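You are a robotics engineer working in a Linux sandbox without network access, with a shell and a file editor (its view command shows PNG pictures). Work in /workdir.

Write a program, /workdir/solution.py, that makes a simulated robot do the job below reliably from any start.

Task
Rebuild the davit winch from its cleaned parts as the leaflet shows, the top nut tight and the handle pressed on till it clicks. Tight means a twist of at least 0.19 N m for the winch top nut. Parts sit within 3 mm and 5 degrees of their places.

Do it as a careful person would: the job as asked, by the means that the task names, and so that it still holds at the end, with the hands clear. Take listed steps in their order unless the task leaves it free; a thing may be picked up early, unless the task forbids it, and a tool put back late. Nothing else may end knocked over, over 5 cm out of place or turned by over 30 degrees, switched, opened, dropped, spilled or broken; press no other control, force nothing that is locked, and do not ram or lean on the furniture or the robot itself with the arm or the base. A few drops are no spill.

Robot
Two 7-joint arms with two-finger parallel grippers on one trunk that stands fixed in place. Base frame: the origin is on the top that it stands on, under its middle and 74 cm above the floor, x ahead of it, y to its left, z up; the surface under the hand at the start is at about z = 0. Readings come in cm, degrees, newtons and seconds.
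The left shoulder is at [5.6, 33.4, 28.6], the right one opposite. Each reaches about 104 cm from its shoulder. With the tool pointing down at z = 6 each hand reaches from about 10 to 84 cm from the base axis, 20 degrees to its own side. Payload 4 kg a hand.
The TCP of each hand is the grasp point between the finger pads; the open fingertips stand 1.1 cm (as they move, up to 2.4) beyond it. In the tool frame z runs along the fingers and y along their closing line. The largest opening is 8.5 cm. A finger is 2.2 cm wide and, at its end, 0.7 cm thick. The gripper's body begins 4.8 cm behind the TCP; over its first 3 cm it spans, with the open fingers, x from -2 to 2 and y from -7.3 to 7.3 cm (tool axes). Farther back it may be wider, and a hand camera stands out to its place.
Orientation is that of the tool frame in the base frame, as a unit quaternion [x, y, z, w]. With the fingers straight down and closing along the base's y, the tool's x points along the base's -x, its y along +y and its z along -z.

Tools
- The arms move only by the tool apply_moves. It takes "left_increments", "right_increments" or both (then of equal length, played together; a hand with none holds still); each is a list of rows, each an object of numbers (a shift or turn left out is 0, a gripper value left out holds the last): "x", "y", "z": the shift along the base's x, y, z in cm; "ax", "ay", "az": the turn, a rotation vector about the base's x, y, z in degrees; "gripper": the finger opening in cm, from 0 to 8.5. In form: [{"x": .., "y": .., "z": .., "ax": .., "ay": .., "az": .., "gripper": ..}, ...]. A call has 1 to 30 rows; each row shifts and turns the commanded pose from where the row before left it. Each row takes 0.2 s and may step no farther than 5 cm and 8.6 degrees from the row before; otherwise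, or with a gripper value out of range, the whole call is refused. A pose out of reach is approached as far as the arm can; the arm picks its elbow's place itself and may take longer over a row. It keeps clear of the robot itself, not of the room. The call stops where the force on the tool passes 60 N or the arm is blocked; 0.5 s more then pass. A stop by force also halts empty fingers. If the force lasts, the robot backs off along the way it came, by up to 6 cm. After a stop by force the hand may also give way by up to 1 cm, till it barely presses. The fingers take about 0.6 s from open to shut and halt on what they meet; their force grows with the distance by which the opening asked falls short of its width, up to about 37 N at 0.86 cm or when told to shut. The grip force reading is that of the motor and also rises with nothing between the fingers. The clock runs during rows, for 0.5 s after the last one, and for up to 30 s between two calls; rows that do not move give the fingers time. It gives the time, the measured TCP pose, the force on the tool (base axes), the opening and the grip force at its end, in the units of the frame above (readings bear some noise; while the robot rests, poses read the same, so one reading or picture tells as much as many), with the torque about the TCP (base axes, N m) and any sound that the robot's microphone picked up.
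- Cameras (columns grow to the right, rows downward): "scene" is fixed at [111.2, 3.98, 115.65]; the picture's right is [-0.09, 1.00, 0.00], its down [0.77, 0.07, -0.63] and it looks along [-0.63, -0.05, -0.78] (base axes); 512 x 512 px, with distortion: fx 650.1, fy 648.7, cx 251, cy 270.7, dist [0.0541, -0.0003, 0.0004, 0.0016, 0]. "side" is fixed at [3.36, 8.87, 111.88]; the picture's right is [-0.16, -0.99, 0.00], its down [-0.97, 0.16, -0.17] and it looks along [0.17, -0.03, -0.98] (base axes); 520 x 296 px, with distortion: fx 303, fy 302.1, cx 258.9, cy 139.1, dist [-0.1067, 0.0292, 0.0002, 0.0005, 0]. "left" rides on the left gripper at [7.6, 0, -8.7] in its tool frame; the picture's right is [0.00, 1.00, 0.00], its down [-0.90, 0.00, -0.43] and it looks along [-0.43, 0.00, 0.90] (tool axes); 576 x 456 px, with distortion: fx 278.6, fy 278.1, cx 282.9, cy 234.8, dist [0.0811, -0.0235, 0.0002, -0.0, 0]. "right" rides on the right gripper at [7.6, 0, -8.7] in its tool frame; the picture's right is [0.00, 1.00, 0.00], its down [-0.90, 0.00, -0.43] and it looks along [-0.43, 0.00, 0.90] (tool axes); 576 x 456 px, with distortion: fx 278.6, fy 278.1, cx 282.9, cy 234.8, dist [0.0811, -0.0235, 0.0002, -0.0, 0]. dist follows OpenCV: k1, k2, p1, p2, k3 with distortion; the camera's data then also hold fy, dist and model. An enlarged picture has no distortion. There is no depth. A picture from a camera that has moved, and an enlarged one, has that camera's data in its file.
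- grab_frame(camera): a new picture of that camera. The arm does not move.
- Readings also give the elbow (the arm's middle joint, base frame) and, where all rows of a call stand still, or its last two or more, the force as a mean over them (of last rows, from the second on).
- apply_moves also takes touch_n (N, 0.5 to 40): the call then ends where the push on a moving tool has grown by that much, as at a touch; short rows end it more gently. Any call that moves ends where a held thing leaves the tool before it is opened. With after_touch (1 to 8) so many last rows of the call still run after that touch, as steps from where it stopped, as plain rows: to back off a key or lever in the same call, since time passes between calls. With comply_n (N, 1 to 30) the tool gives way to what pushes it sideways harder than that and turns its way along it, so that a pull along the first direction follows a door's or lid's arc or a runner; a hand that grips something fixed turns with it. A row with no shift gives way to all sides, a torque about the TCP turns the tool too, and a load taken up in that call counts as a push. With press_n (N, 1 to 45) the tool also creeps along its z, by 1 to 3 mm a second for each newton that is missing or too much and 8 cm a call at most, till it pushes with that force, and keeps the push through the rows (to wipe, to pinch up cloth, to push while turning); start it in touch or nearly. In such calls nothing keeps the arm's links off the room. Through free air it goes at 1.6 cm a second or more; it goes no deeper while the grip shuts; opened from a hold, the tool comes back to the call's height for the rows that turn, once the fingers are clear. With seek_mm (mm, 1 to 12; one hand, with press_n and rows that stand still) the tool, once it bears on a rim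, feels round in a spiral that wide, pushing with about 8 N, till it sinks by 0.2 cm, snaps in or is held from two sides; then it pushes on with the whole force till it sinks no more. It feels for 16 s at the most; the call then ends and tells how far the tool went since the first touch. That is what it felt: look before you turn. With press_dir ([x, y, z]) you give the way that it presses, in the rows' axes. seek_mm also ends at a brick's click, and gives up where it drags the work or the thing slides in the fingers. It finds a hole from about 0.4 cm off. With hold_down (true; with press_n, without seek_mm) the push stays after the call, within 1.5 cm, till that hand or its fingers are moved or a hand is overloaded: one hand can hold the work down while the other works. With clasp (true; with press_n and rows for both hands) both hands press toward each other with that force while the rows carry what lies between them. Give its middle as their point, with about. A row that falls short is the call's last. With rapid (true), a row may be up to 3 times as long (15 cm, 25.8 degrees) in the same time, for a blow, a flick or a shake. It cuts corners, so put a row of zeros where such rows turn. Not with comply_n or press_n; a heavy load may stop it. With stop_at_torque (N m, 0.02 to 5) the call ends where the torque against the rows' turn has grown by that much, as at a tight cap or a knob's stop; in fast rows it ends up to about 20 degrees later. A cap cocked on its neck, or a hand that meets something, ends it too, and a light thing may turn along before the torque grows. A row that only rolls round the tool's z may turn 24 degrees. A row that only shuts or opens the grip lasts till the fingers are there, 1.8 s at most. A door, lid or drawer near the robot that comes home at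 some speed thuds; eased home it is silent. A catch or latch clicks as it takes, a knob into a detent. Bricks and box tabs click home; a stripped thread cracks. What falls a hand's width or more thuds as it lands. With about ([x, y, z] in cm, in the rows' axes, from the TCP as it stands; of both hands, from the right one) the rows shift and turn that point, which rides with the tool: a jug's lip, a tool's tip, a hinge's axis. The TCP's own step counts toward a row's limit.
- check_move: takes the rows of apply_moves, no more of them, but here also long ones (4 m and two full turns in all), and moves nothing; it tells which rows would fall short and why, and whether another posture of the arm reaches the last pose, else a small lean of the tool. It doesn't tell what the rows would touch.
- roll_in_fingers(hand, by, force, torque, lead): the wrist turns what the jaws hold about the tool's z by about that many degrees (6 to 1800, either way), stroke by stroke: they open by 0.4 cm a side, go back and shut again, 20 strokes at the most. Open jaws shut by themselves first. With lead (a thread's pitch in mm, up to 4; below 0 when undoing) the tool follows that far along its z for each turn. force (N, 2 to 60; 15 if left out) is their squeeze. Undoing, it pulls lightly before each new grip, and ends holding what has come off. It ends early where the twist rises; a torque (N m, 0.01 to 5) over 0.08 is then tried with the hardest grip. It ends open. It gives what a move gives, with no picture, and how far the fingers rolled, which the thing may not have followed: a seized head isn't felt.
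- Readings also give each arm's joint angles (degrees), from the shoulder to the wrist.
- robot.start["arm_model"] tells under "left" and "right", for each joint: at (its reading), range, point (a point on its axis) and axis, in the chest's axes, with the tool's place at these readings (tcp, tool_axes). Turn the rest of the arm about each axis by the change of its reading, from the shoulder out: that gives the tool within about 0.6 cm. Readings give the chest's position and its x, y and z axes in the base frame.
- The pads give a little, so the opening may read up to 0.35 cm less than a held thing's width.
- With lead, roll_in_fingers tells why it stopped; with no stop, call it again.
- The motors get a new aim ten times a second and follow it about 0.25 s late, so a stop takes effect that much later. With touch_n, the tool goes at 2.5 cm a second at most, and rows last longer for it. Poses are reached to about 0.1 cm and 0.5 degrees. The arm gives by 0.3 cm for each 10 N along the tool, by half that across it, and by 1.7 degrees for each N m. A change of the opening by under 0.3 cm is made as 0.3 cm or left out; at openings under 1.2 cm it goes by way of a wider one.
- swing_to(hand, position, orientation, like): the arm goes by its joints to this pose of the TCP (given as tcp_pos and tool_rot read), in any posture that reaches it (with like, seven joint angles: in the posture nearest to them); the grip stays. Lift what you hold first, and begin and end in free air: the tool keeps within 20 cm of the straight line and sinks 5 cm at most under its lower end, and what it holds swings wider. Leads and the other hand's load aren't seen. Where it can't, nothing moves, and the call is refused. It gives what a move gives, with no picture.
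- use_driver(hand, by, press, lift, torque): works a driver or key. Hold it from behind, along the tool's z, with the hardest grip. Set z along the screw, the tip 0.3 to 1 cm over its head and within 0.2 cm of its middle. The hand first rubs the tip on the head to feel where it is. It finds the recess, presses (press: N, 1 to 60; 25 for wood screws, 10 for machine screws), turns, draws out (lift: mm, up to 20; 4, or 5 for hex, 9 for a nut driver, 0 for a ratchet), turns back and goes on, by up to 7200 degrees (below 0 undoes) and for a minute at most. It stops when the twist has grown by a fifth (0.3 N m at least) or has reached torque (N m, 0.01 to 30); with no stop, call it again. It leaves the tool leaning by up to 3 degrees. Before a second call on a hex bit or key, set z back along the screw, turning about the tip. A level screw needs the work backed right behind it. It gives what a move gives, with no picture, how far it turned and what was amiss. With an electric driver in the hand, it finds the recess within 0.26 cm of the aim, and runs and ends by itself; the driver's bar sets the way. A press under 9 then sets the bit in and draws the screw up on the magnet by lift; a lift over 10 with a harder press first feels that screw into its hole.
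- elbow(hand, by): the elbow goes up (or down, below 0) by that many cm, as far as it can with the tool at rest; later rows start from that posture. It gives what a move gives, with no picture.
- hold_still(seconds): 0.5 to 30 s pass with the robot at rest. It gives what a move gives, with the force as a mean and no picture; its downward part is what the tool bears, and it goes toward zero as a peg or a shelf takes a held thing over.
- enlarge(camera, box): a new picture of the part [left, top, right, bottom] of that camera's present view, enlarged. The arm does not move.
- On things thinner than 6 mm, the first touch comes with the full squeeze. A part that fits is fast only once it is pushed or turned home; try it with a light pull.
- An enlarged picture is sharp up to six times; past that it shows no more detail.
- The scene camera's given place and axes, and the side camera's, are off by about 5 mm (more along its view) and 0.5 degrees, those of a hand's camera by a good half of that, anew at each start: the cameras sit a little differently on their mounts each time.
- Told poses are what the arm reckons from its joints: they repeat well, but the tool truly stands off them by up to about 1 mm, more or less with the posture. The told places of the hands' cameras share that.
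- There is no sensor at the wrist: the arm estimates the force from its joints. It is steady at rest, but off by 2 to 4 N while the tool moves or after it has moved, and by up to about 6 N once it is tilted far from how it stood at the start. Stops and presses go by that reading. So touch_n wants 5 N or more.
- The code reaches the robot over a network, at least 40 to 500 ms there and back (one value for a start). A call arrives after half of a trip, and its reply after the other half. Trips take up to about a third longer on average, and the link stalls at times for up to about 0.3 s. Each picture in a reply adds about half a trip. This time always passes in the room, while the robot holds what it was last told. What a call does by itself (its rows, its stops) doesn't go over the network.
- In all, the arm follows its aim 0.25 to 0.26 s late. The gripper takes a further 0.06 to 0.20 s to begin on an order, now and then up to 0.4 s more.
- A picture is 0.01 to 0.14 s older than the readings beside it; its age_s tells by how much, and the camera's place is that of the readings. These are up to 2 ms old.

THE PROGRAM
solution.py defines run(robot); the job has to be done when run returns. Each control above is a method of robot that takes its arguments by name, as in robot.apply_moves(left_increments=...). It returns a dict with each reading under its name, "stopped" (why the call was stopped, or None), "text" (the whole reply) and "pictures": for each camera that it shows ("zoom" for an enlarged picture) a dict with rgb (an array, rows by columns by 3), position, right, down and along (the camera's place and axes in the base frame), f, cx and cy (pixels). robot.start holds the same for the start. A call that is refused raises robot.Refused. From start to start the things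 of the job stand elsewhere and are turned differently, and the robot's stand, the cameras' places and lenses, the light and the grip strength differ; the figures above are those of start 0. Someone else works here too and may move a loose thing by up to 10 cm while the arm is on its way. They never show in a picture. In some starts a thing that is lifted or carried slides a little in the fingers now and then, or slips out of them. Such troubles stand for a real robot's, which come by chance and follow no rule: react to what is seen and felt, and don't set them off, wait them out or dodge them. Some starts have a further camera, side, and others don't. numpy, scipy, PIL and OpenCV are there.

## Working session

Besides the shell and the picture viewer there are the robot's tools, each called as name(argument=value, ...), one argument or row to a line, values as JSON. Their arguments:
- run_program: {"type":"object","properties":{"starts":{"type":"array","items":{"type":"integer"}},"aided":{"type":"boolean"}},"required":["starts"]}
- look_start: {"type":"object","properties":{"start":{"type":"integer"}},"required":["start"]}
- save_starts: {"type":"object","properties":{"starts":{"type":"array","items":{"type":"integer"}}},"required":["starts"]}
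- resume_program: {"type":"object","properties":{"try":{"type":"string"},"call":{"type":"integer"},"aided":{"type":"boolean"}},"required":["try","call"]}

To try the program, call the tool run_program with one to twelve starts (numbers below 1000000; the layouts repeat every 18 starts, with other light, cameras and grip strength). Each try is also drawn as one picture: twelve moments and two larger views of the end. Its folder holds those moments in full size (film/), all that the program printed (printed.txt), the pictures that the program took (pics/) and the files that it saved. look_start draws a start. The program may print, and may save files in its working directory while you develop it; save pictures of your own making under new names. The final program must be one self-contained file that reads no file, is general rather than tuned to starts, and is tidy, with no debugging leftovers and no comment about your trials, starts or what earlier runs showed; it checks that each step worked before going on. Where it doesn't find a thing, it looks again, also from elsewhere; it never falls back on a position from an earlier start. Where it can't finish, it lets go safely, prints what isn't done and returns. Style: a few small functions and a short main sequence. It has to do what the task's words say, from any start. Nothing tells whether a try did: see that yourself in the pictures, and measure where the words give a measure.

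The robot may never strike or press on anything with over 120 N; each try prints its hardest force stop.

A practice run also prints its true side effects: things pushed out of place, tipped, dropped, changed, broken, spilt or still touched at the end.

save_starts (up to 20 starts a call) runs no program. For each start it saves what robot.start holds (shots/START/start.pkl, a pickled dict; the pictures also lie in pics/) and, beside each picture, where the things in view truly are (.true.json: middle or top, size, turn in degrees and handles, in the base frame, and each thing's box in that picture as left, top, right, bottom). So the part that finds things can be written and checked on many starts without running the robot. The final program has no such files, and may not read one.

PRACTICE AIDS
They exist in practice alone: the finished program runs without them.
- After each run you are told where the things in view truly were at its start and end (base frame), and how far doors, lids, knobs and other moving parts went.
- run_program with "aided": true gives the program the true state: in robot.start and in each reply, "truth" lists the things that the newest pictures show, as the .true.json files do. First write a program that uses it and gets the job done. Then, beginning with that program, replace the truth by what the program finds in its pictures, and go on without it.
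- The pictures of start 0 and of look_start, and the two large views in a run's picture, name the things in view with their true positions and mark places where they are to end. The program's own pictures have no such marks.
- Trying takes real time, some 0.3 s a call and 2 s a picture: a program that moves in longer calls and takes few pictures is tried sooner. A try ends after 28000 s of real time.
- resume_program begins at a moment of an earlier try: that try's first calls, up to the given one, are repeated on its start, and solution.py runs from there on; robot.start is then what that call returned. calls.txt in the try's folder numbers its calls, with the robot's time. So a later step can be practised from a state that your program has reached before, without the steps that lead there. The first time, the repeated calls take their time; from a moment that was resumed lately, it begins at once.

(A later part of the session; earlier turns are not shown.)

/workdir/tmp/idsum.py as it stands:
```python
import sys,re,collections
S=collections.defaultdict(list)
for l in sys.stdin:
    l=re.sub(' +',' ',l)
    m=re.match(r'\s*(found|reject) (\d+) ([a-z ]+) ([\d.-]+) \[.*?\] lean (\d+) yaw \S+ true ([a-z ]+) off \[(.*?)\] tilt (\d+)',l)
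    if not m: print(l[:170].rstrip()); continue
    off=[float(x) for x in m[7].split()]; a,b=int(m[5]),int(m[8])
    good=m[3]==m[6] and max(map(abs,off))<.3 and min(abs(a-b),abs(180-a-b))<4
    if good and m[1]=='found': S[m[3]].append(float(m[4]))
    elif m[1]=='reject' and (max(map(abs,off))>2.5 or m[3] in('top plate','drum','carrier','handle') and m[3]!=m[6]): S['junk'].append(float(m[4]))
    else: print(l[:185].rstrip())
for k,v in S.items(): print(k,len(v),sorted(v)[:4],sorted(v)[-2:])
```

```bash
cd /workdir && cat src/45_bench.py src/48_find.py
```

```text
# ---------------------------------------------------------------- the bench

TRAY_TOP, LIKELY, SURE = 1.2, 0.4, 0.5
TRAY_RIM = Shape([solid for side in (1, -1) for solid in box((16.6 * side, 17.4 * side), (-40, 40), (-1.2, 0.6))
                  + box((-17.4, 17.4), (39.15 * side, 40 * side), (-1.2, 0.6))], spacing=0.3)
PLATE_STAND = Shape(rod((1.7, 0), (1.7, 0.9), at=(10, -32)) + rod((0.6, 0.9), (0.6, 2), at=(10, -32)))
LEAFLET = Shape([solid for z in range(0, 30, 3) for solid in box((0, 0.1), (-21, 21), (z, z + 3))], plain=True,
                marks=[np.array([(0, -21, 0), (0, 21, 0), (0, 21, 29.7), (0, -21, 29.7)])], spacing=0.5)
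POST = Shape(rod(*[(4.8, z) for z in range(0, 34, 3)], sides=24), spacing=1)


class Bench:
    """The arms, and all that is known of the things on the table."""

    def __init__(self, robot):
        self.robot, self.arms = robot, [Arm(robot, "left"), Arm(robot, "right")]
        self.arm, self.base, self.step, self.parts, self.failures = None, None, STEPS[0], [], []
        self.fixtures = [(POST, np.eye(4))] + [(POST, shift(*arm.shoulder[:2])) for arm in self.arms]

    def floor(self, points):
        """The height on which a part rests at these points: the next seat, the pedestal, the plate's stand, the tray or the table."""
        x, y, _ = apply(inv(self.base), points).T
        (seat_x, seat_y, seat_z), radius = self.step.seat[:3, 3], np.hypot(x, y)
        levels = [(np.hypot(x - seat_x, y - seat_y) < 0.9, TRAY_TOP + seat_z), ((radius < 4.49) & (seat_z > 3.5), 5.05),
                  (radius < 5.46, 3.17), (np.maximum(abs(x), abs(y)) < 7.5, 2.03),
                  (np.hypot(x - 10, y + 32) < 1.7, 2.1), ((abs(x) < 17) & (abs(y) < 39.6), TRAY_TOP)]
        return np.select(*zip(*levels), 0.0)[()]

    def things(self, without=None):
        """The shapes and poses of everything but that part."""
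        return [(PEDESTAL.shape, self.base), (TRAY_RIM, self.base), *self.fixtures,
                *[(part.kind.shape, part.pose) for part in self.parts if part is not without]]

    def cloud(self, without):
        return np.vstack([apply(pose, shape.cloud) for shape, pose in self.things(without) + [(PLATE_STAND, self.base)]])

    def loose(self, kind):
        return sorted((part for part in self.parts if part.kind is kind and not part.seated), key=lambda part: -part.support)

    def lacks(self, kind):
        return sum(step.kind is kind for step in STEPS) > sum(part.kind is kind and part.support > SURE for part in self.parts)

    def add(self, part):
        """Note a part, in the stead of any that was thought to fill the same space."""
        space = cKDTree(apply(part.pose, part.kind.shape.cloud))
        self.parts = [part] + [other for other in self.parts
                               if other.seated or space.query(apply(other.pose, other.kind.shape.cloud))[0].mean() > 0.8]

    def use(self, arm):
        """Move the other arm out of this one's way."""
        if arm is not self.arm:
            self.arms[arm is self.arms[0]].park()
            self.arm = arm
        return arm


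# ---------------------------------------------------------------- finding

def spot_pedestal(view):
    """The pedestal's pose in this picture alone."""
    shape = PEDESTAL.shape
    for _, guess in search(view, shape, np.eye(4), 90, TRAY_TOP):
        pose = fit(view, shape, guess, (1, 1, 2, 3), 0.3)
        pose = max((pose @ turn(z=yaw) for yaw in range(0, 360, 90)), key=lambda pose: support(view, shape, pose))
        log('pedestal', difference(np.eye(4), pose), support(view, shape, pose))  # DEV
        if support(view, shape, pose)[0] > LIKELY:
            return pose
    raise Trouble("the pedestal is not to be seen")


def calibrate(bench, arm):
    """Work out from three views of the pedestal where it stands, and how this camera sits on its hand."""
    middle, views = bench.base[:3, 3] + (0, 0, 5), []
    for yaw, tilt in (90, 30), (180, 0), (270, 0):
        bench.use(arm).travel(viewpoint(middle, 29, yaw * arm.side, tilt, 22))
        arm.rest()
        views.append(arm.look(middle, 22))
    poses = [spot_pedestal(view) for view in views]
    marks = [(6, 0, 1), (-6, 0, 1), (0, 6, 1), (0, -6, 1), (0, 0, 15)]
    pixels = [view.project(apply(pose, marks)) for view, pose in zip(views, poses)]

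    def misses(values):
        arm.mount = nudge(np.eye(4), values[:6])
        bench.base = shift(*values[6:8], TRAY_TOP) @ turn(z=values[8])
        return np.r_[np.ravel([view.project(apply(bench.base, marks)) for view in views]) - np.ravel(pixels), values[:6]]

    if abs(misses(least_squares(misses, np.r_[np.zeros(6), poses[0][:2, 3], yaw_of(poses[0])]).x)).max() > 4:
        raise Trouble("the views of the pedestal disagree")
    log('calib', arm.name, difference(np.eye(4), arm.mount), difference(np.eye(4), bench.base))  # DEV


def find_leaflet(bench, view):
    """Note where the leaflet stands behind the tray, so as to keep clear of it."""
    poses = [fit(view, LEAFLET, bench.base @ shift(18.55, y, -TRAY_TOP) @ turn(y=27), (1, 0.05, 1, 2), 0.7)
             for y in np.arange(-25, 25, 1.0)]
    bench.fixtures.append((LEAFLET, max(poses, key=lambda pose: support(view, LEAFLET, pose))))
    log('leaflet', bench.fixtures[-1][1][:3, 3], np.sort([support(view, LEAFLET, pose)[0] for pose in poses])[-8:])  # DEV


def get_bearings(bench):
    """Find the pedestal and the leaflet, and calibrate both cameras."""
    arm = bench.use(bench.arms[1])
    for y, yaw in (0, -180), (-15, -150), (15, -210), (0, -120):
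        try:
            point = np.array([42, y, TRAY_TOP])
            arm.travel(viewpoint(point, 45, yaw, 5))
            wide = arm.look(point, 75)
            bench.base = spot_pedestal(arm.look(point - (7, 0, 0), 50))
            calibrate(bench, arm)
            calibrate(bench, bench.arms[0])
            return find_leaflet(bench, wide)
        except Trouble:
            bench.use(arm)
    raise Trouble("the pedestal was not found")


def sighting(view, kind, guess, slack, reach, trust=1.0):
    """The part fitted near the guess, after the length of edge that it explains."""
    pose = fit(view, kind.shape, guess, slack, reach)
    quality, length = support(view, kind.shape, pose)
    return (trust * quality - 0.2) * length, Part(kind, pose, trust * quality)


def foot_gap(bench, kind, pose):
    """How far the part's lowest point is above what is under it."""
    corners = apply(pose, kind.shape.corners)
    foot = corners[corners[:, 2] < corners[:, 2].min() + 0.03].mean(0)
    return foot[2] - bench.floor(foot)


def grounded(bench, view, kind, pose):
    """The pose moved along the line of sight until the part rests on what is under it."""
    middle = apply(pose, kind.shape.middle)
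    return shift(*view.ground(view.project(middle), middle[2] - foot_gap(bench, kind, pose)) - middle) @ pose


def leaning(bench, view, part, others):
    """Sightings of the part as leaning on one of the other things, or as lying on top of one."""
    kind, found = part.kind, []
    for axis in np.array([(0, 0), (1, 0), (-1, 0), (0, 1), (0, -1)]) * min(16, 90 / kind.shape.size[0]):
        tipped = shift(*part.middle) @ turn(*axis) @ shift(*-part.middle) @ part.pose
        evidence, free = sighting(view, kind, tipped, (1, 0.5, 15, 10), 0.25, 0.75)
        found += [(evidence, free)] * int(foot_gap(bench, kind, free.pose) > 0.2)
        pose = grounded(bench, view, kind, free.pose)
        propped = others.query(apply(pose, kind.shape.cloud))[0].min() < 0.4
        found.append(sighting(view, kind, pose, (1, 0.03, 15, 10), 0.1, 0.9 if propped else 0.75))
    return found


def likeliest(view, kinds, level, near=None):
    """The likeliest parts on that level, in each way in which they can rest; the best one first."""
    guesses = [Part(kind, pose, score) for kind in kinds for rest, period in kind.rests
               for score, pose in search(view, kind.shape, rest, period, level, near)]
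    return sorted(guesses, key=lambda guess: -guess.support)


def identify(bench, view, kinds, known=None):
    """The part of these kinds that best explains the picture round its point, or None."""
    point, things = view.point, bench.things(known)
    dump(bench, 'identify', point=point, kinds=[k.name for k in kinds], known=bench.parts.index(known) if known else None)  # DEV
    view.cover(things, decks=False)
    view.screen(things, circle(1.5, point[2] + 0.5, point, 12))
    starts = [(guess.kind, grounded(bench, view, guess.kind, guess.pose)) for guess in likeliest(view, kinds, bench.floor(point), point)]
    starts += [(known.kind, known.pose)] if known else []
    found = sorted((sighting(view, kind, pose, (1, 0.02, 0.3, 10), 0.2) for kind, pose in starts), key=itemgetter(0))[-3:]
    others = cKDTree(bench.cloud(known))
    found += [sight for _, part in found for sight in leaning(bench, view, part, others)]
    _, part = max(found, key=itemgetter(0), default=(0, None))
    log_found(bench, view, point, found[:3], found[3:], part)  # DEV
    expected = part and known and norm(part.middle - known.middle) < 0.6
    return part if part and part.support > LIKELY - 0.1 * bool(expected) else None


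def look_again(bench, arm, part):
    """Bring the part's pose up to date from close by."""
    seen = identify(bench, arm.look(part.middle, max(part.kind.shape.size) + 6), [part.kind], part)
    if not seen:
        bench.parts.remove(part)
        raise Trouble(f"the {part.kind.name} is not where it should be")
    part.pose, part.support = seen.pose, max(part.support, seen.support)


def scan(bench, arm, view, effort):
    """Bring what is known of the loose parts in this picture up to date. With more effort, fainter signs count."""
    def examine(point, kinds, width):
        part = identify(bench, arm.look(point, width), kinds)
        if part and abs(part.middle[1] - bench.base[1, 3]) < 49:
            bench.add(part)

    least, tried = 0.1 * 0.8 ** min(effort, 4), []
    for part in [part for part in bench.parts if not part.seated and view.shows(part.middle[None])[0]]:
        if sighting(view, part.kind, part.pose, (0.2, 0.1, 1, 5), 0.1)[1].support < (0.25 if part.support > SURE else LIKELY):
            bench.parts.remove(part)
    for kind in filter(bench.lacks, BIG_KINDS):
        view.cover(bench.things(), decks=not effort)
        for guess in likeliest(view, [kind], TRAY_TOP)[:1 + bool(effort)]:
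            if guess.support > 1.5 * least and bench.lacks(kind):
                examine(guess.middle, [kind], max(kind.shape.size) + 8)
    while len(tried) < 14 and any(map(bench.lacks, SMALL_KINDS)):
        view.cover(bench.things() + tried, decks=not effort)
        pixel, share = busiest(view)
        if share < least:
            break
        point = view.ground(pixel, TRAY_TOP + 1)
        examine(view.ground(pixel, bench.floor(point) + 1), SMALL_KINDS, 11)
        tried.append((SMALL_GEAR.shape, shift(*point[:2], TRAY_TOP)))


def survey(bench, wanted, near, effort=0):
    """Look over the table, beginning near that point, until no part of the wanted kinds is lacking."""
    cells = [(apply(bench.base, (x, y, 0)), tilt) for x, tilt in ((9, 5), (-15, -10)) for y in (31, 0, -31)]
    for point, tilt in sorted(cells, key=lambda cell: norm(cell[0] - near)):
        if not any(map(bench.lacks, wanted)):
            break
        across = point[1] - bench.base[1, 3]
        arm = bench.use(bench.arm if abs(across) < 15 else bench.arms[int(across < 0)])
        arm.travel(viewpoint(point, 40, (180, 130, 230)[effort % 3] * arm.side, tilt))
        arm.rest()
        scan(bench, arm, arm.look(point, 41 + 10 * (effort > 1)), effort)
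```

```bash
cd /workdir && cat src/50_plan.py src/60_handling.py
```

```text
# ---------------------------------------------------------------- planning

PLAY, STEEPEST, HOVER = 0.75, 63, shift(z=6)


@dataclass
class Hold:
    """A way to hold a part: one of its equal poses, the tool's pose, the width between the pads, and a cost."""
    pose: np.ndarray
    tool: np.ndarray
    width: float
    cost: float


@dataclass
class Plan:
    cost: float
    arm: Arm
    part: Part
    hold: Hold
    goal: np.ndarray
    direct: bool = False

    @property
    def grasp(self):
        return inv(self.hold.pose) @ self.hold.tool


def pads_at(point, width, tilt):
    """The tilted tool that has the lowest point of its pads at this point when they hold that width."""
    return shift(*point) @ pointing(0, tilt) @ shift(1.1 * np.sign(tilt), 0, -finger_reach(width))


def firm_holds(kind, pose):
    """The ways to hold a standing part for fitting it."""
    x, y, z = kind.grip
    yaws = kind.yaws or np.arange(0, 360, kind.period if 0 < kind.period < 30 else 15)
    return [Hold(pose, pose @ shift(x, y) @ turn(z=yaw) @ pads_at((back, 0, z), kind.width, tilt), kind.width, tilt / 120 + back)
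            for yaw, tilt, back in product(yaws, kind.tilts, (0, 0.3))]


def righting_holds(kind, pose, floor):
    """The ways to hold a lying part so that it can be stood up. The handle is held by its knob."""
    point, width = ((15, 0, 3.5), 2.52) if kind is HANDLE else (np.subtract(kind.grip, (0, 0, 0.15)), kind.width)
    depth = min(0.4, apply(pose, (*point[:2], kind.shape.middle[2]))[2] - floor - 0.53)
    poses = [pose] if kind is HANDLE else [pose, pose @ shift(z=kind.shape.size[2]) @ turn(x=180)]
    return [Hold(pose, pose @ shift(*point - depth * pose[2, :3]) @ turn(z=np.angle(pose[2, :2] @ (1, 1j), deg=True))
                 @ pads_at((0, 0, 0), width, 80), width, 0) for pose in poses]


def rough_holds(kind, pose, floor):
    """The ways to pinch a part just as it lies, good enough to carry it."""
    core = apply(pose, np.vstack(kind.core[0]) if kind.core else kind.shape.corners)
    holds = []
    for yaw in range(0, 360, 15):
        x, y, z = apply(turn(z=-yaw), core).T
        width = np.ptp(y)
        starts, ends = np.array([(x[side].min(), x[side].max()) for side in (y < y.min() + 0.08, y > y.max() - 0.08)]).T
        skew = max(0, starts.max() - ends.min()) / width
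        for tilt, offset, depth in product((0, 10, -10, 20, -20, 35), (0, -0.5, 0.5, -0.85, 0.85), (0.45, 0.2 if lean_of(pose) > 45 else -0.1)):
            height = max((z.min() + z.max()) / 2 - depth, floor + 0.2)
            tips = shift((starts.max() + ends.min()) / 2 + offset, y.min() + width / 2, height) @ pointing(0, tilt)
            cost = 5 * skew + abs(tilt) / 60 + 2 * offset ** 2 - depth
            holds += [Hold(pose, turn(z=yaw) @ tips @ shift(z=-finger_reach(width)), width, cost)] * int(skew < 0.5)
    return holds


def equal_poses(kind, pose):
    return [pose @ turn(z=yaw) for yaw in np.arange(0, 360, kind.period or 15)]


def placing(kind, target, grasp):
    """The tool's pose that sets a part on the target; one that is held from its side comes down on an edge."""
    tool = target @ grasp
    if 180 - lean_of(tool) < STEEPEST:
        return tool
    tool = shift(*tool[:3, 3]) @ pointing(yaw_of(tool), STEEPEST)
    return shift(z=target[2, 3] - apply(tool @ inv(grasp), kind.shape.corners)[:, 2].min()) @ tool


class Planner:
    """Works out how one part can be moved among all the other things."""

    def __init__(self, bench, part):
        self.bench, self.part, self.kind = bench, part, part.kind
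        self.cloud, self.efforts = bench.cloud(part), {}
        step = next((step for step in STEPS[STEPS.index(bench.step):] if step.kind is part.kind), bench.step)
        self.goal = bench.base @ shift(z=step.short) @ step.seat

    def crowding(self, tool, grasp, width):
        """How near the hand comes to things while its fingers close on that width; infinite if it hits them."""
        spans = np.sort([*finger_boxes(width), *finger_boxes(width + PLAY), *HAND_BOXES], axis=2)
        fingers = np.arange(len(spans)) < len(spans) - len(HAND_BOXES)
        corners = apply(tool, [corner for span in spans for corner in product(*span)])
        heights = (corners[:, 2] - self.bench.floor(corners)).reshape(-1, 8).min(1)
        own = apply(inv(grasp), self.kind.shape.cloud)
        near = np.vstack([apply(inv(tool), self.cloud), own[abs(own[:, 1]) > width / 2 + 0.3]])
        near = near[((near > spans[..., 0].min(0) - 2) & (near < spans[..., 1].max(0) + 2)).all(1), None]
        outside = np.maximum(spans[..., 0] - near, near - spans[..., 1]).clip(0)
        gaps = np.minimum(np.sqrt((outside ** 2).sum(2).min(0, initial=99)), heights + 0.1)
        tight, close = gaps[fingers].min(), gaps[~fingers].min()
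        if tight < 0.1 or close < 0.4:
            return np.inf
        return 4 * max(0, 1 - tight / 0.6) ** 2 + 3 * max(0, 1 - close / 2) ** 2

    def effort(self, arm, tool, hold):
        key = arm, *tool.round(2).ravel()
        if key not in self.efforts:
            strain = arm.posture(tool, at_height(tool, max(CARRY, tool[2, 3] + 8)))[0]
            failures = sum(other is arm and norm(difference(tool, failed) * (5, 5, 5, 1, 1, 1)) < 20 for other, failed in self.bench.failures)
            strain += (0, 3, 6, np.inf)[min(failures, 3)]
            self.efforts[key] = strain + (strain < np.inf and self.crowding(tool, inv(hold.pose) @ hold.tool, hold.width))
        return self.efforts[key]

    def easiest(self, holds, targets):
        """The easiest plan with one of these holds that ends on one of the targets, or None."""
        picks = [(self.effort(arm, hold.tool, hold) + hold.cost + 0.5 * (arm is not self.bench.arm)
                  + min(1, norm(difference(arm.pose, HOVER @ hold.tool)) / 30), arm, hold)
                 for arm, hold in product(self.bench.arms, holds if targets else [])]
        best = Plan(np.inf, None, self.part, None, None)
        for cost, arm, hold in sorted(picks, key=lambda pick: pick[0]):
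            grasp = inv(hold.pose) @ hold.tool
            for target in targets * int(cost < best.cost):
                place = placing(self.kind, target, grasp)
                total = cost + self.effort(arm, place, hold) + abs(wrap(yaw_of(place) - yaw_of(hold.tool))) / 360
                if total < best.cost:
                    best = Plan(total, arm, self.part, hold, place @ inv(grasp))
        return best if best.arm else None

    def to_seat(self, pose):
        """A plan that takes the part from that pose straight to its seat, or None."""
        return self.easiest(firm_holds(self.kind, pose) if lean_of(pose) < 45 else [], equal_poses(self.kind, self.goal))

    def aside(self):
        """A plan that stands the part on a free place from which it can be fitted, or at least lays it there."""
        kind, pose, middle = self.kind, self.part.pose, self.part.middle
        floor, others = self.bench.floor(middle), cKDTree(self.cloud[:, :2])
        spots = [self.bench.base @ shift(x, y) for x in range(-10, 13, 2) for y in range(-32, 33, 2)]
        spots.sort(key=lambda spot: 0.04 * norm(spot[:3, 3] - middle) - min(7, others.query(spot[:2, 3])[0]))
        lying = shift(*-middle[:2], -apply(pose, kind.shape.corners)[:, 2].min()) @ pose
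        ways = [(righting_holds(kind, pose, floor), shift(*-kind.shape.middle[:2]))] * int(lean_of(pose) > 45)
        for (holds, rest), spot in product(ways + [(rough_holds(kind, pose, floor), lying)], spots[:60:10]):
            targets = [spot @ turn(z=yaw) @ rest for yaw in range(0, 360, 30)]
            targets = [target for target in targets if others.query(apply(target, kind.shape.cloud)[:, :2])[0].min() > 1.2]
            if lean_of(rest) < 45:
                onward = [self.to_seat(target) for target in targets[:12 if kind.yaws else 1]]
                targets = [target for target, plan in zip(targets, onward * 12) if plan]
            plan = self.easiest(holds, targets)
            if plan:
                return plan
        return None


def choose(bench):
    """The best plan for the next part: straight to its seat, or else aside, or else a neighbour out of its way."""
    kind = bench.step.kind
    parts = bench.loose(kind)
    neighbours = [other for other in bench.parts if not other.seated and other.kind is not kind
                  and any(norm(other.middle - part.middle) < 6 + other.kind.width / 2 for part in parts)]
    for group, direct in (parts, True), (parts, False), (neighbours, False):
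        planners = [Planner(bench, part) for part in group]
        plans = [plan for plan in (each.to_seat(each.part.pose) if direct else each.aside() for each in planners) if plan]
        if plans:
            return replace(min(plans, key=lambda plan: plan.cost + 5 * (plan.part.support < SURE)), direct=direct)
    bench.parts = [part for part in bench.parts if part not in parts]
    raise Trouble(f"no {kind.name} is within reach")


# ---------------------------------------------------------------- handling

THREAD_PITCH, NUT_TWIST = 2.0, 0.26  # mm, N m


def approach(bench):
    """Go above a part and look at it again, until the plan for it holds."""
    plan = choose(bench)
    for _ in range(5):
        log_plan(bench, plan)  # DEV
        arm, part, tool = bench.use(plan.arm), plan.part, plan.hold.tool
        arm.travel(HOVER @ tool, tool)
        arm.grip(plan.hold.width + PLAY)
        look_again(bench, arm, part)
        plan = choose(bench)
        change = difference(tool, plan.hold.tool)
        if plan.arm is arm and plan.part is part and norm(change[:3]) < 1.2 and norm(change[3:]) < 20:
            return plan
    raise Trouble(f"no steady way to the {part.kind.name} was found")


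def pick_up(plan):
    """Take the part from just below the hand and lift it."""
    arm, hold, name = plan.arm, plan.hold, plan.part.kind.name
    above = shift(*2.2 * (hold.pose[:3, 2] if lean_of(hold.pose) < 45 else np.array([0, 0, 1]))) @ hold.tool
    if abs(arm.opening - hold.width - PLAY) > 0.3:
        arm.grip(hold.width + PLAY)
    if arm.move(above, step=1, touch_n=14):
        arm.settle(above)
        arm.move(hold.tool, step=0.6, touch_n=9)
    if norm(difference(arm.pose, hold.tool)[:3]) > 0.3:
        raise Trouble(f"the fingers met something at the {name}")
    arm.load = Load(plan.part, inv(arm.pose) @ hold.pose, hold.width, arm.pose)
    arm.grip(0)
    log('  gripped', arm.opening, hold.width)  # DEV
    if arm.opening > hold.width + 0.2:
        raise Trouble(f"the {name} sits askew in the fingers")
    arm.move(above, step=1, touch_n=25)
    if arm.reply["stopped"]:
        raise Trouble(f"the {name} is stuck")
    arm.rise()


def let_go(arm):
    """Open the fingers a little and lift them off the part."""
    load, arm.load = arm.load, None
    load.part.pose = arm.pose @ load.pose
    arm.grip(load.width + PLAY)
    arm.move(shift(z=2.5) @ arm.pose, step=1)


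def set_down(arm, tool):
    """Set the held part down with the tool in that pose."""
    part = arm.load.part
    arm.travel(shift(z=3) @ tool, tool)
    arm.move(shift(z=-0.2) @ tool, step=0.5, touch_n=7)
    let_go(arm)
    if lean_of(part.pose) < 45:
        part.pose = shift(*part.pose[:2, 3], apply(part.pose, part.kind.shape.corners)[:, 2].min()) @ turn(z=yaw_of(part.pose))


def held_sighting(view, arm):
    """The held part in the picture. If it is not where it was gripped, it may have slid or swung between the pads."""
    kind, pads, found = arm.load.part.kind, shift(z=finger_reach(arm.load.width) - 0.5), []
    for drop, ahead, swing in product((0, 0.4, 0.8), (0, 0.3, -0.3), (0, 10, -10)):
        pose = shift(z=-drop) @ arm.pose @ shift(ahead) @ pads @ turn(y=swing) @ inv(pads) @ arm.load.pose
        found.append(sighting(view, kind, pose, (0.3, 0.15, 3, 5), 0.2, 0.9 if found else 1.0))
        if found[0][1].support > SURE:
            break
    return max(found, key=itemgetter(0))[1]


def measure_held(bench, arm):
    """Measure how the part sits in the hand. Returns how far the pedestal seems shifted from here."""
    load, part = arm.load, arm.load.part
    shape = part.kind.shape
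    arm.rest()
    part.pose = arm.pose @ load.pose
    view = arm.look(apply(part.pose, (0, 0, shape.size[2] * 0.8)), 2 * shape.size[1] + 7)
    dump(bench, 'held', index=bench.parts.index(part), pose=load.pose)  # DEV
    seen = held_sighting(view, arm)
    log_held(bench, view, part, seen)  # DEV
    if seen.support < 0.3:
        raise Trouble(f"the {part.kind.name} is not seen in the fingers")
    part.pose, load.pose = seen.pose, inv(arm.pose) @ seen.pose
    view.screens += [(other.kind.shape, other.pose) for other in bench.parts if other.seated or other is part]
    base = fit(view, PEDESTAL.shape, bench.base, (0.1, 0.02, 0.02, 0.3))
    log('  base', difference(bench.base, base), support(view, PEDESTAL.shape, base))  # DEV
    return base @ inv(bench.base)


def line_up(bench, arm, goal):
    """Bring the held part just over its pin or shaft. Returns the tool's pose for the goal."""
    top = TRAY_TOP + bench.step.top
    arm.travel(at_height(goal, top + 1.2) @ inv(arm.load.pose), goal @ inv(arm.load.pose))
    tool = measure_held(bench, arm) @ goal @ inv(arm.load.pose)
    arm.settle(shift(z=top + 0.5 - goal[2, 3]) @ tool)
    return tool


def lower(bench, arm, goal):
    """Lower the held part over its pin or shaft, until it rests at the goal."""
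    arm.clicked = False
    for _ in range(4):
        tool = line_up(bench, arm, goal)
        arm.move(shift(z=-0.25) @ tool, step=0.5, touch_n=14)
        log('  lowered', difference(tool, arm.pose), arm.force)  # DEV
        if arm.pose[2, 3] - tool[2, 3] < 0.4:
            return
    raise Trouble(f"the {arm.load.part.kind.name} does not go on")


def screw_down(arm):
    """Turn the nut down its thread until it is tight."""
    for _ in range(6):
        arm.read(arm.robot.roll_in_fingers(hand=arm.name, by=1440, lead=THREAD_PITCH, torque=NUT_TWIST))
        log('  rolled', arm.robot.n, arm.pose[:3, 3], arm.reply['fingers rolled'], arm.reply['stopped'], arm.reply.get('heard', ''))  # DEV
        if "torque" in (arm.reply["stopped"] or ""):
            return
    raise Trouble("the top nut does not get tight")


def press_home(arm, hub):
    """Press on the handle's hub with shut fingers, harder each time, until it clicks."""
    tool = shift(*apply(hub, (0, 0, 1.7 + finger_reach(0)))) @ pointing(yaw_of(arm.pose), 0)
    arm.grip(0)
    arm.settle(shift(z=1.5) @ tool)
    for limit in {"touch_n": 25}, {"touch_n": 40}, {}:
        if not arm.clicked:
            arm.move(shift(z=-4) @ tool, step=0.2, **limit)
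            log('  pressed', arm.robot.n, limit, arm.pose[:3, 3] - tool[:3, 3], arm.clicked)  # DEV
    arm.move(shift(z=4) @ tool)
    if not arm.clicked:
        raise Trouble("the handle does not click")


def check_seat(bench, arm, part, seat):
    """Look whether the part sits on its seat."""
    part.pose = seat
    arm.rest()
    look_again(bench, arm, part)
    miss, period = difference(seat, part.pose), part.kind.period
    twist = abs((miss[5] + period / 2) % period - period / 2) if period > 30 else 0
    log('RESULT', bench.robot.n, part.kind.name, miss, versus(bench, part, part.kind))  # DEV
    if norm(miss[:2]) > 0.3 or miss[2] > 0.3 or lean_of(part.pose) > 5 or twist > 4:
        raise Trouble(f"the {part.kind.name} does not sit right")
    part.pose = seat


def mount(bench, plan):
    """Fit the held part. One that slips out on the way may still have come down on its seat."""
    arm, part, seat = plan.arm, plan.part, shift(z=-bench.step.short) @ plan.goal
    try:
        lower(bench, arm, plan.goal)
        if part.kind is NUT:
            screw_down(arm)
        let_go(arm)
        arm.move(shift(z=4) @ arm.pose)
    except Lost as lost:
        log('LOST', lost, 'call', bench.robot.n, arm.pose[:3, 3])  # DEV
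        let_go(arm)
        arm.travel(HOVER @ plan.goal @ plan.grasp)
    check_seat(bench, arm, part, seat)
    if part.kind is HANDLE:
        press_home(arm, seat)
    part.seated = True


def recover(bench):
    """Free the working hand after a mishap: what it still holds goes back to where it was taken."""
    arm = bench.arm
    bench.failures.append((arm, arm.aim))
    try:
        if arm.load and norm(difference(arm.pose, arm.load.origin)[:3]) > 0.5 and arm.opening > 0.5:
            set_down(arm, arm.load.origin)
    except Trouble:
        pass
    if arm.load:
        bench.parts.remove(arm.load.part)
        let_go(arm)
    arm.rise()


def do_step(bench, step):
    """Bring a part to its seat, by way of a free place if need be."""
    bench.step, bench.failures, effort = step, [], 0
    for _ in range(12):
        try:
            survey(bench, [step.kind], bench.arm.pose[:3, 3], effort)
            effort = effort + 1 if bench.lacks(step.kind) else 0
            plan = approach(bench)
            pick_up(plan)
            if plan.direct:
                return mount(bench, plan)
            set_down(plan.arm, plan.goal @ plan.grasp)
        except Trouble as trouble:
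            log('TROUBLE', trouble, 'call', bench.robot.n)  # DEV
            dump(bench, 'trouble')  # DEV
            recover(bench)
    raise Trouble(f"the {step.kind.name} could not be fitted")


def run(robot):
    robot = Rec(robot)  # DEV
    bench, undone = Bench(robot), list(STEPS)
    try:
        get_bearings(bench)
        survey(bench, SMALL_KINDS + BIG_KINDS, apply(bench.base, (0, 40, 0)))
        log_survey(bench)  # DEV
        while undone:
            do_step(bench, undone[0])
            undone.pop(0)
        print("The winch is rebuilt: the top nut is tight and the handle has clicked.")
    except Trouble as trouble:
        print(f"Stopped: {trouble}. Not fitted: {', '.join(step.kind.name for step in undone)}.")
    for arm in bench.arms:
        arm.park()
```

```bash
cd /workdir && cat tmp/o1.txt tmp/o2.txt | python3 tmp/idsum.py | head -60; cat tmp/u4.py; cat dev/build.sh; cat dev/rec.py dev/truth.py
```

```text
 reject 99 pawl 0.38 [48.43 9.36 1.9 ] lean 96 yaw 175 true pawl off [-0.97 -0.34 -0. ] tilt 0 yaw 21.0 | pawl:0.0/0.20 pawl:0.1/0.21 pawlL:0.5/0.26 lean 1.62
 reject 203 spacer 0.18 [16.43 38.16 1.67] lean 90 yaw 99 true pawl off [0.73 0.16 1.17] tilt 90 yaw -68.0 | spacerL:-1.7/0.11 spacerL:-0.5/0.17 spacerL:-0.2/0.18 lean -0.39
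 found 72 pawl 0.50 [ 53.66 -24.9 0.66] lean 102 yaw 113 true top nut off [-1.64 5.9 0.06] tilt 0 yaw 51.0 | pawlL:0.4/0.24 spacerL:0.8/0.25 pawlL:1.5/0.38 lean 2.52
 reject 115 pawl 0.35 [45.95 28.48 1.75] lean 89 yaw 157 true small gear off [-1.05 -0.42 -0.65] tilt 90 yaw 55.0 | bearingL:0.1/0.21 pawlL:0.8/0.30 pawlL:1.1/0.37 lean 1.24
 reject 40 bearing 0.26 [45.64 38.15 2.98] lean 89 yaw 105 true bearing off [-1.26 -0.95 0.48] tilt 0 yaw 86.0 | spacerL:-0.1/0.19 bearingL:0.0/0.20 pawlL:0.2/0.22 lean 0.76
 found 75 spacer 0.62 [ 53.85 -14.6 1.81] lean 102 yaw 90 true drum off [10.75 -2. -4.59] tilt 0 yaw -90.0 | bearingL:1.9/0.34 spacerL:2.3/0.35 spacerL:3.1/0.41 lean 5.03
 reject 76 pawl 0.37 [ 53.97 -29.17 0.64] lean 102 yaw 132 true top nut off [-1.03 -1.97 0.04] tilt 0 yaw -4.0 | pawl:-0.6/0.15 pawlL:-0.3/0.17 pawlL:-0.1/0.19 lean 1.51
 reject 88 pawl 0.37 [ 53.95 -29.4 0.77] lean 103 yaw 65 true top nut off [-1.05 -2.2 0.17] tilt 0 yaw -4.0 | spacerL:-0.5/0.15 pawlL:-0.1/0.19 pawlL:0.0/0.20 lean 1.52
 reject 110 bearing 0.26 [45.16 38.33 2.95] lean 90 yaw -80 true bearing off [-1.74 -0.77 0.45] tilt 0 yaw 86.0 | spacerL:-0.0/0.20 pawlL:0.1/0.21 bearingL:0.5/0.26 lean 0.44
 found 55 handle 0.45 [42.07 1.09 3.43] lean 88 yaw -151 true pedestal off [ 5.07 1.09 -5.67] tilt 0 yaw -90.0 | handleL:3.2/0.25 handleL:5.9/0.32 handleL:6.1/0.32 lean 15.84
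 found 63 handle 0.60 [15.4 -5.6 1.28] lean 90 yaw 64 true handle off [-0.4 -0.1 -0.02] tilt 90 yaw 91.0 | handle:5.1/0.27 handleL:5.5/0.32 handleL:24.1/0.60 lean 14.35
 reject 65 pawl 0.19 [15.67 19.68 0.48] lean 90 yaw -128 true pawl off [-0.63 -0.82 -0.22] tilt 0 yaw -31.0 | pawl:-0.4/0.16 pawlL:-0.3/0.16 pawlL:-0.1/0.19 lean -0.19
junk 93 [0.08, 0.08, 0.09, 0.09] [0.38, 0.38]
carrier 4 [0.68, 0.72, 0.72, 0.74] [0.72, 0.74]
spacer 4 [0.63, 0.86, 0.88, 0.89] [0.88, 0.89]
bearing 9 [0.47, 0.47, 0.57, 0.7] [0.76, 0.79]
small gear 15 [0.57, 0.58, 0.59, 0.59] [0.71, 0.81]
large gear 11 [0.45, 0.62, 0.62, 0.63] [0.71, 0.74]
pawl 15 [0.54, 0.6, 0.6, 0.6] [0.8, 0.82]
drum 4 [0.5, 0.57, 0.6, 0.62] [0.6, 0.62]
top plate 4 [0.57, 0.84, 0.84, 0.87] [0.84, 0.87]
top nut 4 [0.61, 0.66, 0.66, 0.7] [0.66, 0.7]
handle 4 [0.53, 0.6, 0.63, 0.64] [0.63, 0.64]
exec(open('/workdir/dev/st.py').read())
for a in sys.argv[1:]:
    f,*only=a.split(':')
    for s,b,v in states(f,'identify',[int(x) for x in only]):
        t=time.time(); identify(b,v,[ALL[k] for k in s['kinds']],b.parts[s['known']] if s['known'] is not None else None)
#!/bin/bash
cd /workdir
if [ $# -eq 0 ]; then cat src/*.py | grep -v '# DEV$' > solution.py; else cat src/*.py "$@" > solution.py; fi
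python3 -m py_compile solution.py

# ---- development recorder
import pickle as _pk, time as _tm
class Rec:
    def __init__(s, robot):
        s._r, s.start, s.Refused, s.log = robot, robot.start, robot.Refused, []
        s.n = -1; s._f = open('rec.pkl', 'wb'); s._put('start', {}, robot.start)
    def _put(s, name, kw, out):
        o = dict(out); s.last = out; s.n += 1
        if 'pictures' in o:
            o['pictures'] = {k: dict(v, rgb=cv2.imencode('.png', v['rgb'])[1]) for k, v in o['pictures'].items()}
        _pk.dump((name, kw, o), s._f); s._f.flush()
    def __getattr__(s, name):
        def call(**kw):
            try: out = getattr(s._r, name)(**kw)
            except s.Refused as e:
                s._put(name, kw, {'refused': str(e)}); raise
            s._put(name, kw, out); return out
        return call

# ---- development: logging against the true state
np.set_printoptions(precision=2, suppress=True, linewidth=200)
KINDS = {'large winch gear': LARGE_GEAR, 'small winch gear': SMALL_GEAR, 'gear carrier': CARRIER, 'winch pawl': PAWL, 'roller bearing': BEARING,
         'bearing spacer': SPACER, 'winch drum': DRUM, 'winch top plate': PLATE, 'winch top nut': NUT, 'winch handle': HANDLE, 'winch pedestal': PEDESTAL}
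def part_of(t):
    k = KINDS[t['name']]
    yaw = 0 if not k.period else t['yaw'] + (90 if k in (CARRIER, PEDESTAL) else 0)
    return Part(k, shift(*t['centre']) @ turn(z=yaw) @ shift(*-k.shape.middle))
def fmt(x):
    if isinstance(x, (float, np.floating)): return f'{x:.2f}'
    if isinstance(x, tuple): return '(' + ' '.join(map(fmt, x)) + ')'
    return str(x)
def log(*a):
    with open('log.txt', 'a') as f: print(*map(fmt, a), file=f)
def truth_near(bench, point, kind=None):
    ts = [t for t in bench.robot.last.get('truth', []) if t['name'] in KINDS and (kind is None or KINDS[t['name']] is kind)]
    return min(ts, key=lambda t: norm(np.subtract(t['centre'], point))) if ts else None
def versus(bench, part, kind=None):
    t = truth_near(bench, part.middle, kind)
    return t and f"true {KINDS[t['name']].name} off {part.middle - t['centre']} tilt {t['tilt']} yaw {t['yaw']}"
def log_found(bench, view, point, flat, leaning, part):
    if part is None: return log('  found nothing', point)
    log('  found' if part.support > LIKELY else '  reject', bench.robot.n, part.kind.name, part.support, part.middle, 'lean', round(lean_of(part.pose)), 'yaw', round(yaw_of(part.pose)), versus(bench, part),
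        '|', *[f'{p.kind.name[:7]}{"L" if lean_of(p.pose) > 45 else ""}:{e:.1f}/{p.support:.2f}' for e, p in flat], 'lean', max(e for e, p in leaning))
def log_held(bench, view, part, seen, what='  held'):
    log(what, bench.robot.n, part.kind.name, seen.support, difference(part.pose, seen.pose), versus(bench, seen, part.kind))
def log_plan(bench, way):
    place = way.goal @ way.grasp
    log('PLAN', 'direct' if way.direct else 'aside', way.part.kind.name, way.arm.name, way.cost, way.part.middle, 'tilt', round(180 - lean_of(way.hold.tool)), 'w', way.hold.width, 'yaw', round(yaw_of(way.hold.tool)), round(yaw_of(place)), place[:3, 3], 'call', bench.robot.n, 't', way.arm.reply['t'])
def log_survey(bench):
    log('SURVEY', len(bench.parts), 'lacks', [k.name for k in SMALL_KINDS + BIG_KINDS if bench.lacks(k)], 'call', bench.robot.n)
ALL = {k.name: k for k in KINDS.values()}
def dump(bench, what, **more):
    """Saves the bench's state, for working on it offline."""
    state = dict(what=what, n=bench.robot.n, base=bench.base, parts=[(p.kind.name, p.pose, p.support, p.seated) for p in bench.parts],
                 leaflet=[pose for shape, pose in bench.fixtures if shape is LEAFLET], mounts=[a.mount for a in bench.arms],
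                 arm=bench.arm and bench.arm.name, step=STEPS.index(bench.step), poses=[a.pose for a in bench.arms], **more)
    with open('state.pkl', 'ab') as f: _pk.dump(state, f)
```

```bash
cd /workdir && cat dev/st.py; cat tmp/idsum.py; grep -nE "^ *(found|reject) (34|45|47|49|730|496|527) " tmp/o1.txt tmp/o2.txt | cut -c1-230; wc -l tmp/o1.txt tmp/o2.txt; cat tmp/ed.py
```

```text
# offline: rebuild bench and view for each dumped state
exec(open('/workdir/dev/off.py').read()); exec(open('/workdir/dev/truth.py').read())
def log(*a): print(*map(fmt, a))
def dump(*a, **k): pass
def pickles(path):
    with open(path, 'rb') as f:
        while True:
            try: yield pickle.load(f)
            except EOFError: return
def states(folder, what=None, only=None):
    """Yields (state, bench, view): view is the last enlarged picture (identify) or the next one (held, seated)."""
    calls = list(pickles(f'/workdir/runs/{folder}/rec.pkl'))
    start = calls[0][2]
    for p in start['pictures'].values(): p['rgb'] = cv2.imdecode(p['rgb'], 1)
    for s in pickles(f'/workdir/runs/{folder}/state.pkl'):
        if what and s['what'] != what or only and s['n'] not in only: continue
        robot = types.SimpleNamespace(start=start, n=s['n']); bench = Bench(robot); bench.base = s['base']
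        bench.parts = [Part(ALL[n], p, q, d) for n, p, q, d in s['parts']]
        bench.fixtures += [(LEAFLET, p) for p in s['leaflet']]
        n = s['n']; bench.step = STEPS[s.get('step', min(14, sum(p.seated for p in bench.parts)))]
        if s['what'] == 'held' and 'step' not in s: n = next(i for i in range(n + 1, len(calls)) if calls[i][0] == 'enlarge')
        else: n = next(i for i in range(n, 0, -1) if calls[i][0] == 'enlarge')
        last = next(c[2] for c in calls[n::-1] if 'left_tcp_pos' in c[2])
        for a, m in zip(bench.arms, s['mounts']): a.read(last); a.mount = m
        bench.arm = bench.arms[s['arm'] == 'right']; robot.last = o = calls[n][2]; robot.n = n
        pic = dict(o['pictures']['zoom']); pic['rgb'] = cv2.imdecode(pic['rgb'], 1)
        view = View(bench.arms[calls[n][1]['camera'] == 'right'], pic, s['point'] if 'point' in s else bench.parts[s['index']].middle if 'index' in s else (30, 0, 1)); view.rgb = pic['rgb']
        yield s, bench, view
import sys,re,collections
S=collections.defaultdict(list)
for l in sys.stdin:
    l=re.sub(' +',' ',l)
    m=re.match(r'\s*(found|reject) (\d+) ([a-z ]+) ([\d.-]+) \[.*?\] lean (\d+) yaw \S+ true ([a-z ]+) off \[(.*?)\] tilt (\d+)',l)
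    if not m: print(l[:170].rstrip()); continue
    off=[float(x) for x in m[7].split()]; a,b=int(m[5]),int(m[8])
    good=m[3]==m[6] and max(map(abs,off))<.3 and min(abs(a-b),abs(180-a-b))<4
    if good and m[1]=='found': S[m[3]].append(float(m[4]))
    elif m[1]=='reject' and (max(map(abs,off))>2.5 or m[3] in('top plate','drum','carrier','handle') and m[3]!=m[6]): S['junk'].append(float(m[4]))
    else: print(l[:185].rstrip())
for k,v in S.items(): print(k,len(v),sorted(v)[:4],sorted(v)[-2:])
tmp/o1.txt:7:  found 34 bearing 0.47 [41.56 39.39  2.68] lean 9 yaw 1 true bearing off [-0.04 -0.01 -0.02] tilt 9 yaw -149.0 | spacerL:0.9/0.27 spacer:1.3/0.24 bearing:4.0/0.37 lean 6.54
tmp/o1.txt:15:  found 45 pawl 0.70 [15.65 37.98  0.48] lean 90 yaw -157 true pawl off [-0.05 -0.02 -0.02] tilt 90 yaw -68.0 | pawl:0.9/0.28 pawlL:1.9/0.43 pawlL:3.5/0.70 lean 3.23
tmp/o1.txt:17:  found 47 small gear 0.59 [25.78 39.89  2.17] lean 13 yaw 13 true small gear off [-0.12 -0.11 -0.03] tilt 14 yaw 163.0 | spacerL:-0.1/0.20 pawl:0.0/0.20 small g:4.0/0.43 lean 6.91
tmp/o1.txt:19:  found 49 pawl 0.60 [20.15 26.56  1.9 ] lean 0 yaw 48 true pawl off [-0.05 -0.04  0.  ] tilt 0 yaw 47.0 | pawlL:0.8/0.28 pawlL:1.1/0.33 pawl:4.3/0.60 lean 3.94
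tmp/o1.txt:52:  found 34 small gear 0.71 [47.05 28.83  2.53] lean 90 yaw 102 true small gear off [ 0.05 -0.07  0.13] tilt 90 yaw 55.0 | small gL:9.0/0.53 small gL:13.0/0.74 small gL:13.9/0.71 lean 9.19
tmp/o1.txt:62:  reject 47 handle 0.32 [15.35 25.84  2.06] lean 106 yaw 97 true small gear off [-8.35 -3.06 -0.34] tilt 90 yaw 102.0 | handleL:1.8/0.24 handleL:2.5/0.25 handleL:3.0/0.26 lean 5.55
tmp/o1.txt:64:  found 49 large gear 0.69 [25.04  8.97  1.9 ] lean 0 yaw 2 true large gear off [ 0.04 -0.03  0.  ] tilt 0 yaw -90.0 | spacerL:0.6/0.27 spacer:0.9/0.23 large g:16.8/0.69 lean 10.91
tmp/o1.txt:88:  found 730 handle 0.64 [ 34.99 -12.5   19.27] lean 0 yaw -90 true handle off [-0.01  0.   -0.03] tilt 0 yaw -90.0 | handleL:8.2/0.36 handleL:11.6/0.42 handle:23.1/0.64 lean 19.62
tmp/o2.txt:7:  found 34 bearing 0.76 [46.82 39.04  2.5 ] lean 0 yaw 3 true bearing off [-0.08 -0.06 -0.  ] tilt 0 yaw 86.0 | pawlL:1.0/0.32 spacer:1.7/0.25 bearing:13.5/0.76 lean 9.03
tmp/o2.txt:15:  reject 45 handle 0.33 [14.22 54.26  1.29] lean 90 yaw 164 true small gear off [-2.18 14.26  0.59] tilt 0 yaw 154.0 | handleL:5.1/0.33 handleL:6.8/0.33 handleL:6.9/0.33 lean 4.74
tmp/o2.txt:17:  found 47 small gear 0.61 [16.35 40.    0.7 ] lean 0 yaw 4 true small gear off [-0.05  0.    0.  ] tilt 0 yaw 154.0 | pawl:1.7/0.35 pawl:5.2/0.67 small g:7.8/0.61 lean 5.38
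tmp/o2.txt:19:  reject 49 pawl 0.25 [11.41 57.27  0.83] lean 116 yaw -148 true small gear off [-4.99 17.27  0.13] tilt 0 yaw 154.0 | pawlL:-0.5/0.15 spacerL:-0.4/0.16 pawlL:-0.2/0.18 lean 0.49
tmp/o2.txt:58:  found 34 small gear 0.62 [29.82 36.05  1.9 ] lean 0 yaw -3 true small gear off [-0.08 -0.05  0.  ] tilt 0 yaw 125.0 | bearingL:0.5/0.24 pawlL:0.8/0.29 small g:8.2/0.62 lean 5.17
tmp/o2.txt:66:  found 45 pawl 0.80 [16.21 20.4   0.7 ] lean 0 yaw -31 true pawl off [-0.09 -0.1   0.  ] tilt 0 yaw -31.0 | pawlL:0.6/0.29 pawl:1.9/0.38 pawl:6.5/0.80 lean 4.42
tmp/o2.txt:68:  found 47 pawl 0.77 [23.42 23.01  1.9 ] lean 0 yaw 160 true pawl off [-0.08 -0.09  0.  ] tilt 0 yaw 159.0 | spacerL:1.3/0.31 pawl:2.4/0.41 pawl:6.4/0.77 lean 4.62
tmp/o2.txt:70:  reject 49 pawl 0.22 [13.93 50.29  0.48] lean 90 yaw 178 true large gear off [-2.37 16.19 -0.22] tilt 0 yaw 20.0 | pawlL:-0.3/0.15 spacerL:-0.2/0.18 pawlL:0.1/0.22 lean -0.01
tmp/o2.txt:89:  found 496 handle 0.63 [36.93 -7.58 19.29] lean 0 yaw -91 true handle off [ 0.03 -0.08 -0.01] tilt 0 yaw -91.0 | handleL:13.0/0.43 handleL:17.3/0.51 handle:22.8/0.63 lean 21.11
tmp/o2.txt:90:  reject 527 handle 0.30 [-11.68 -17.89   3.71] lean 0 yaw 89 true pawl off [-45.38 -17.99  -2.09] tilt 0 yaw -90.0 | handle:5.9/0.30 handleL:5.9/0.34 handle:6.2/0.30 lean 5.57
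   88 tmp/o1.txt
   91 tmp/o2.txt
  179 total
def sub(path, old, new):
    path = '/workdir/src/' + [f for f in __import__('os').listdir('/workdir/src') if f.startswith(path)][0]
    s = open(path).read(); assert s.count(old) == 1, (path, old, s.count(old)); open(path, 'w').write(s.replace(old, new))
def redef(path, name, new):
    """Replace a top-level def (or a method, if name starts with spaces)."""
    import re
    path = '/workdir/src/' + [f for f in __import__('os').listdir('/workdir/src') if f.startswith(path)][0]
    s = open(path).read(); ind = name[:len(name) - len(name.lstrip())]
    m = re.search(r'^' + ind + r'def ' + name.strip() + r'\(.*\n(?:\n*' + ind + r'    .*\n)*', s, re.M); assert m, name
    open(path, 'w').write(s[:m.start()] + new.lstrip('\n') + s[m.end():])
```

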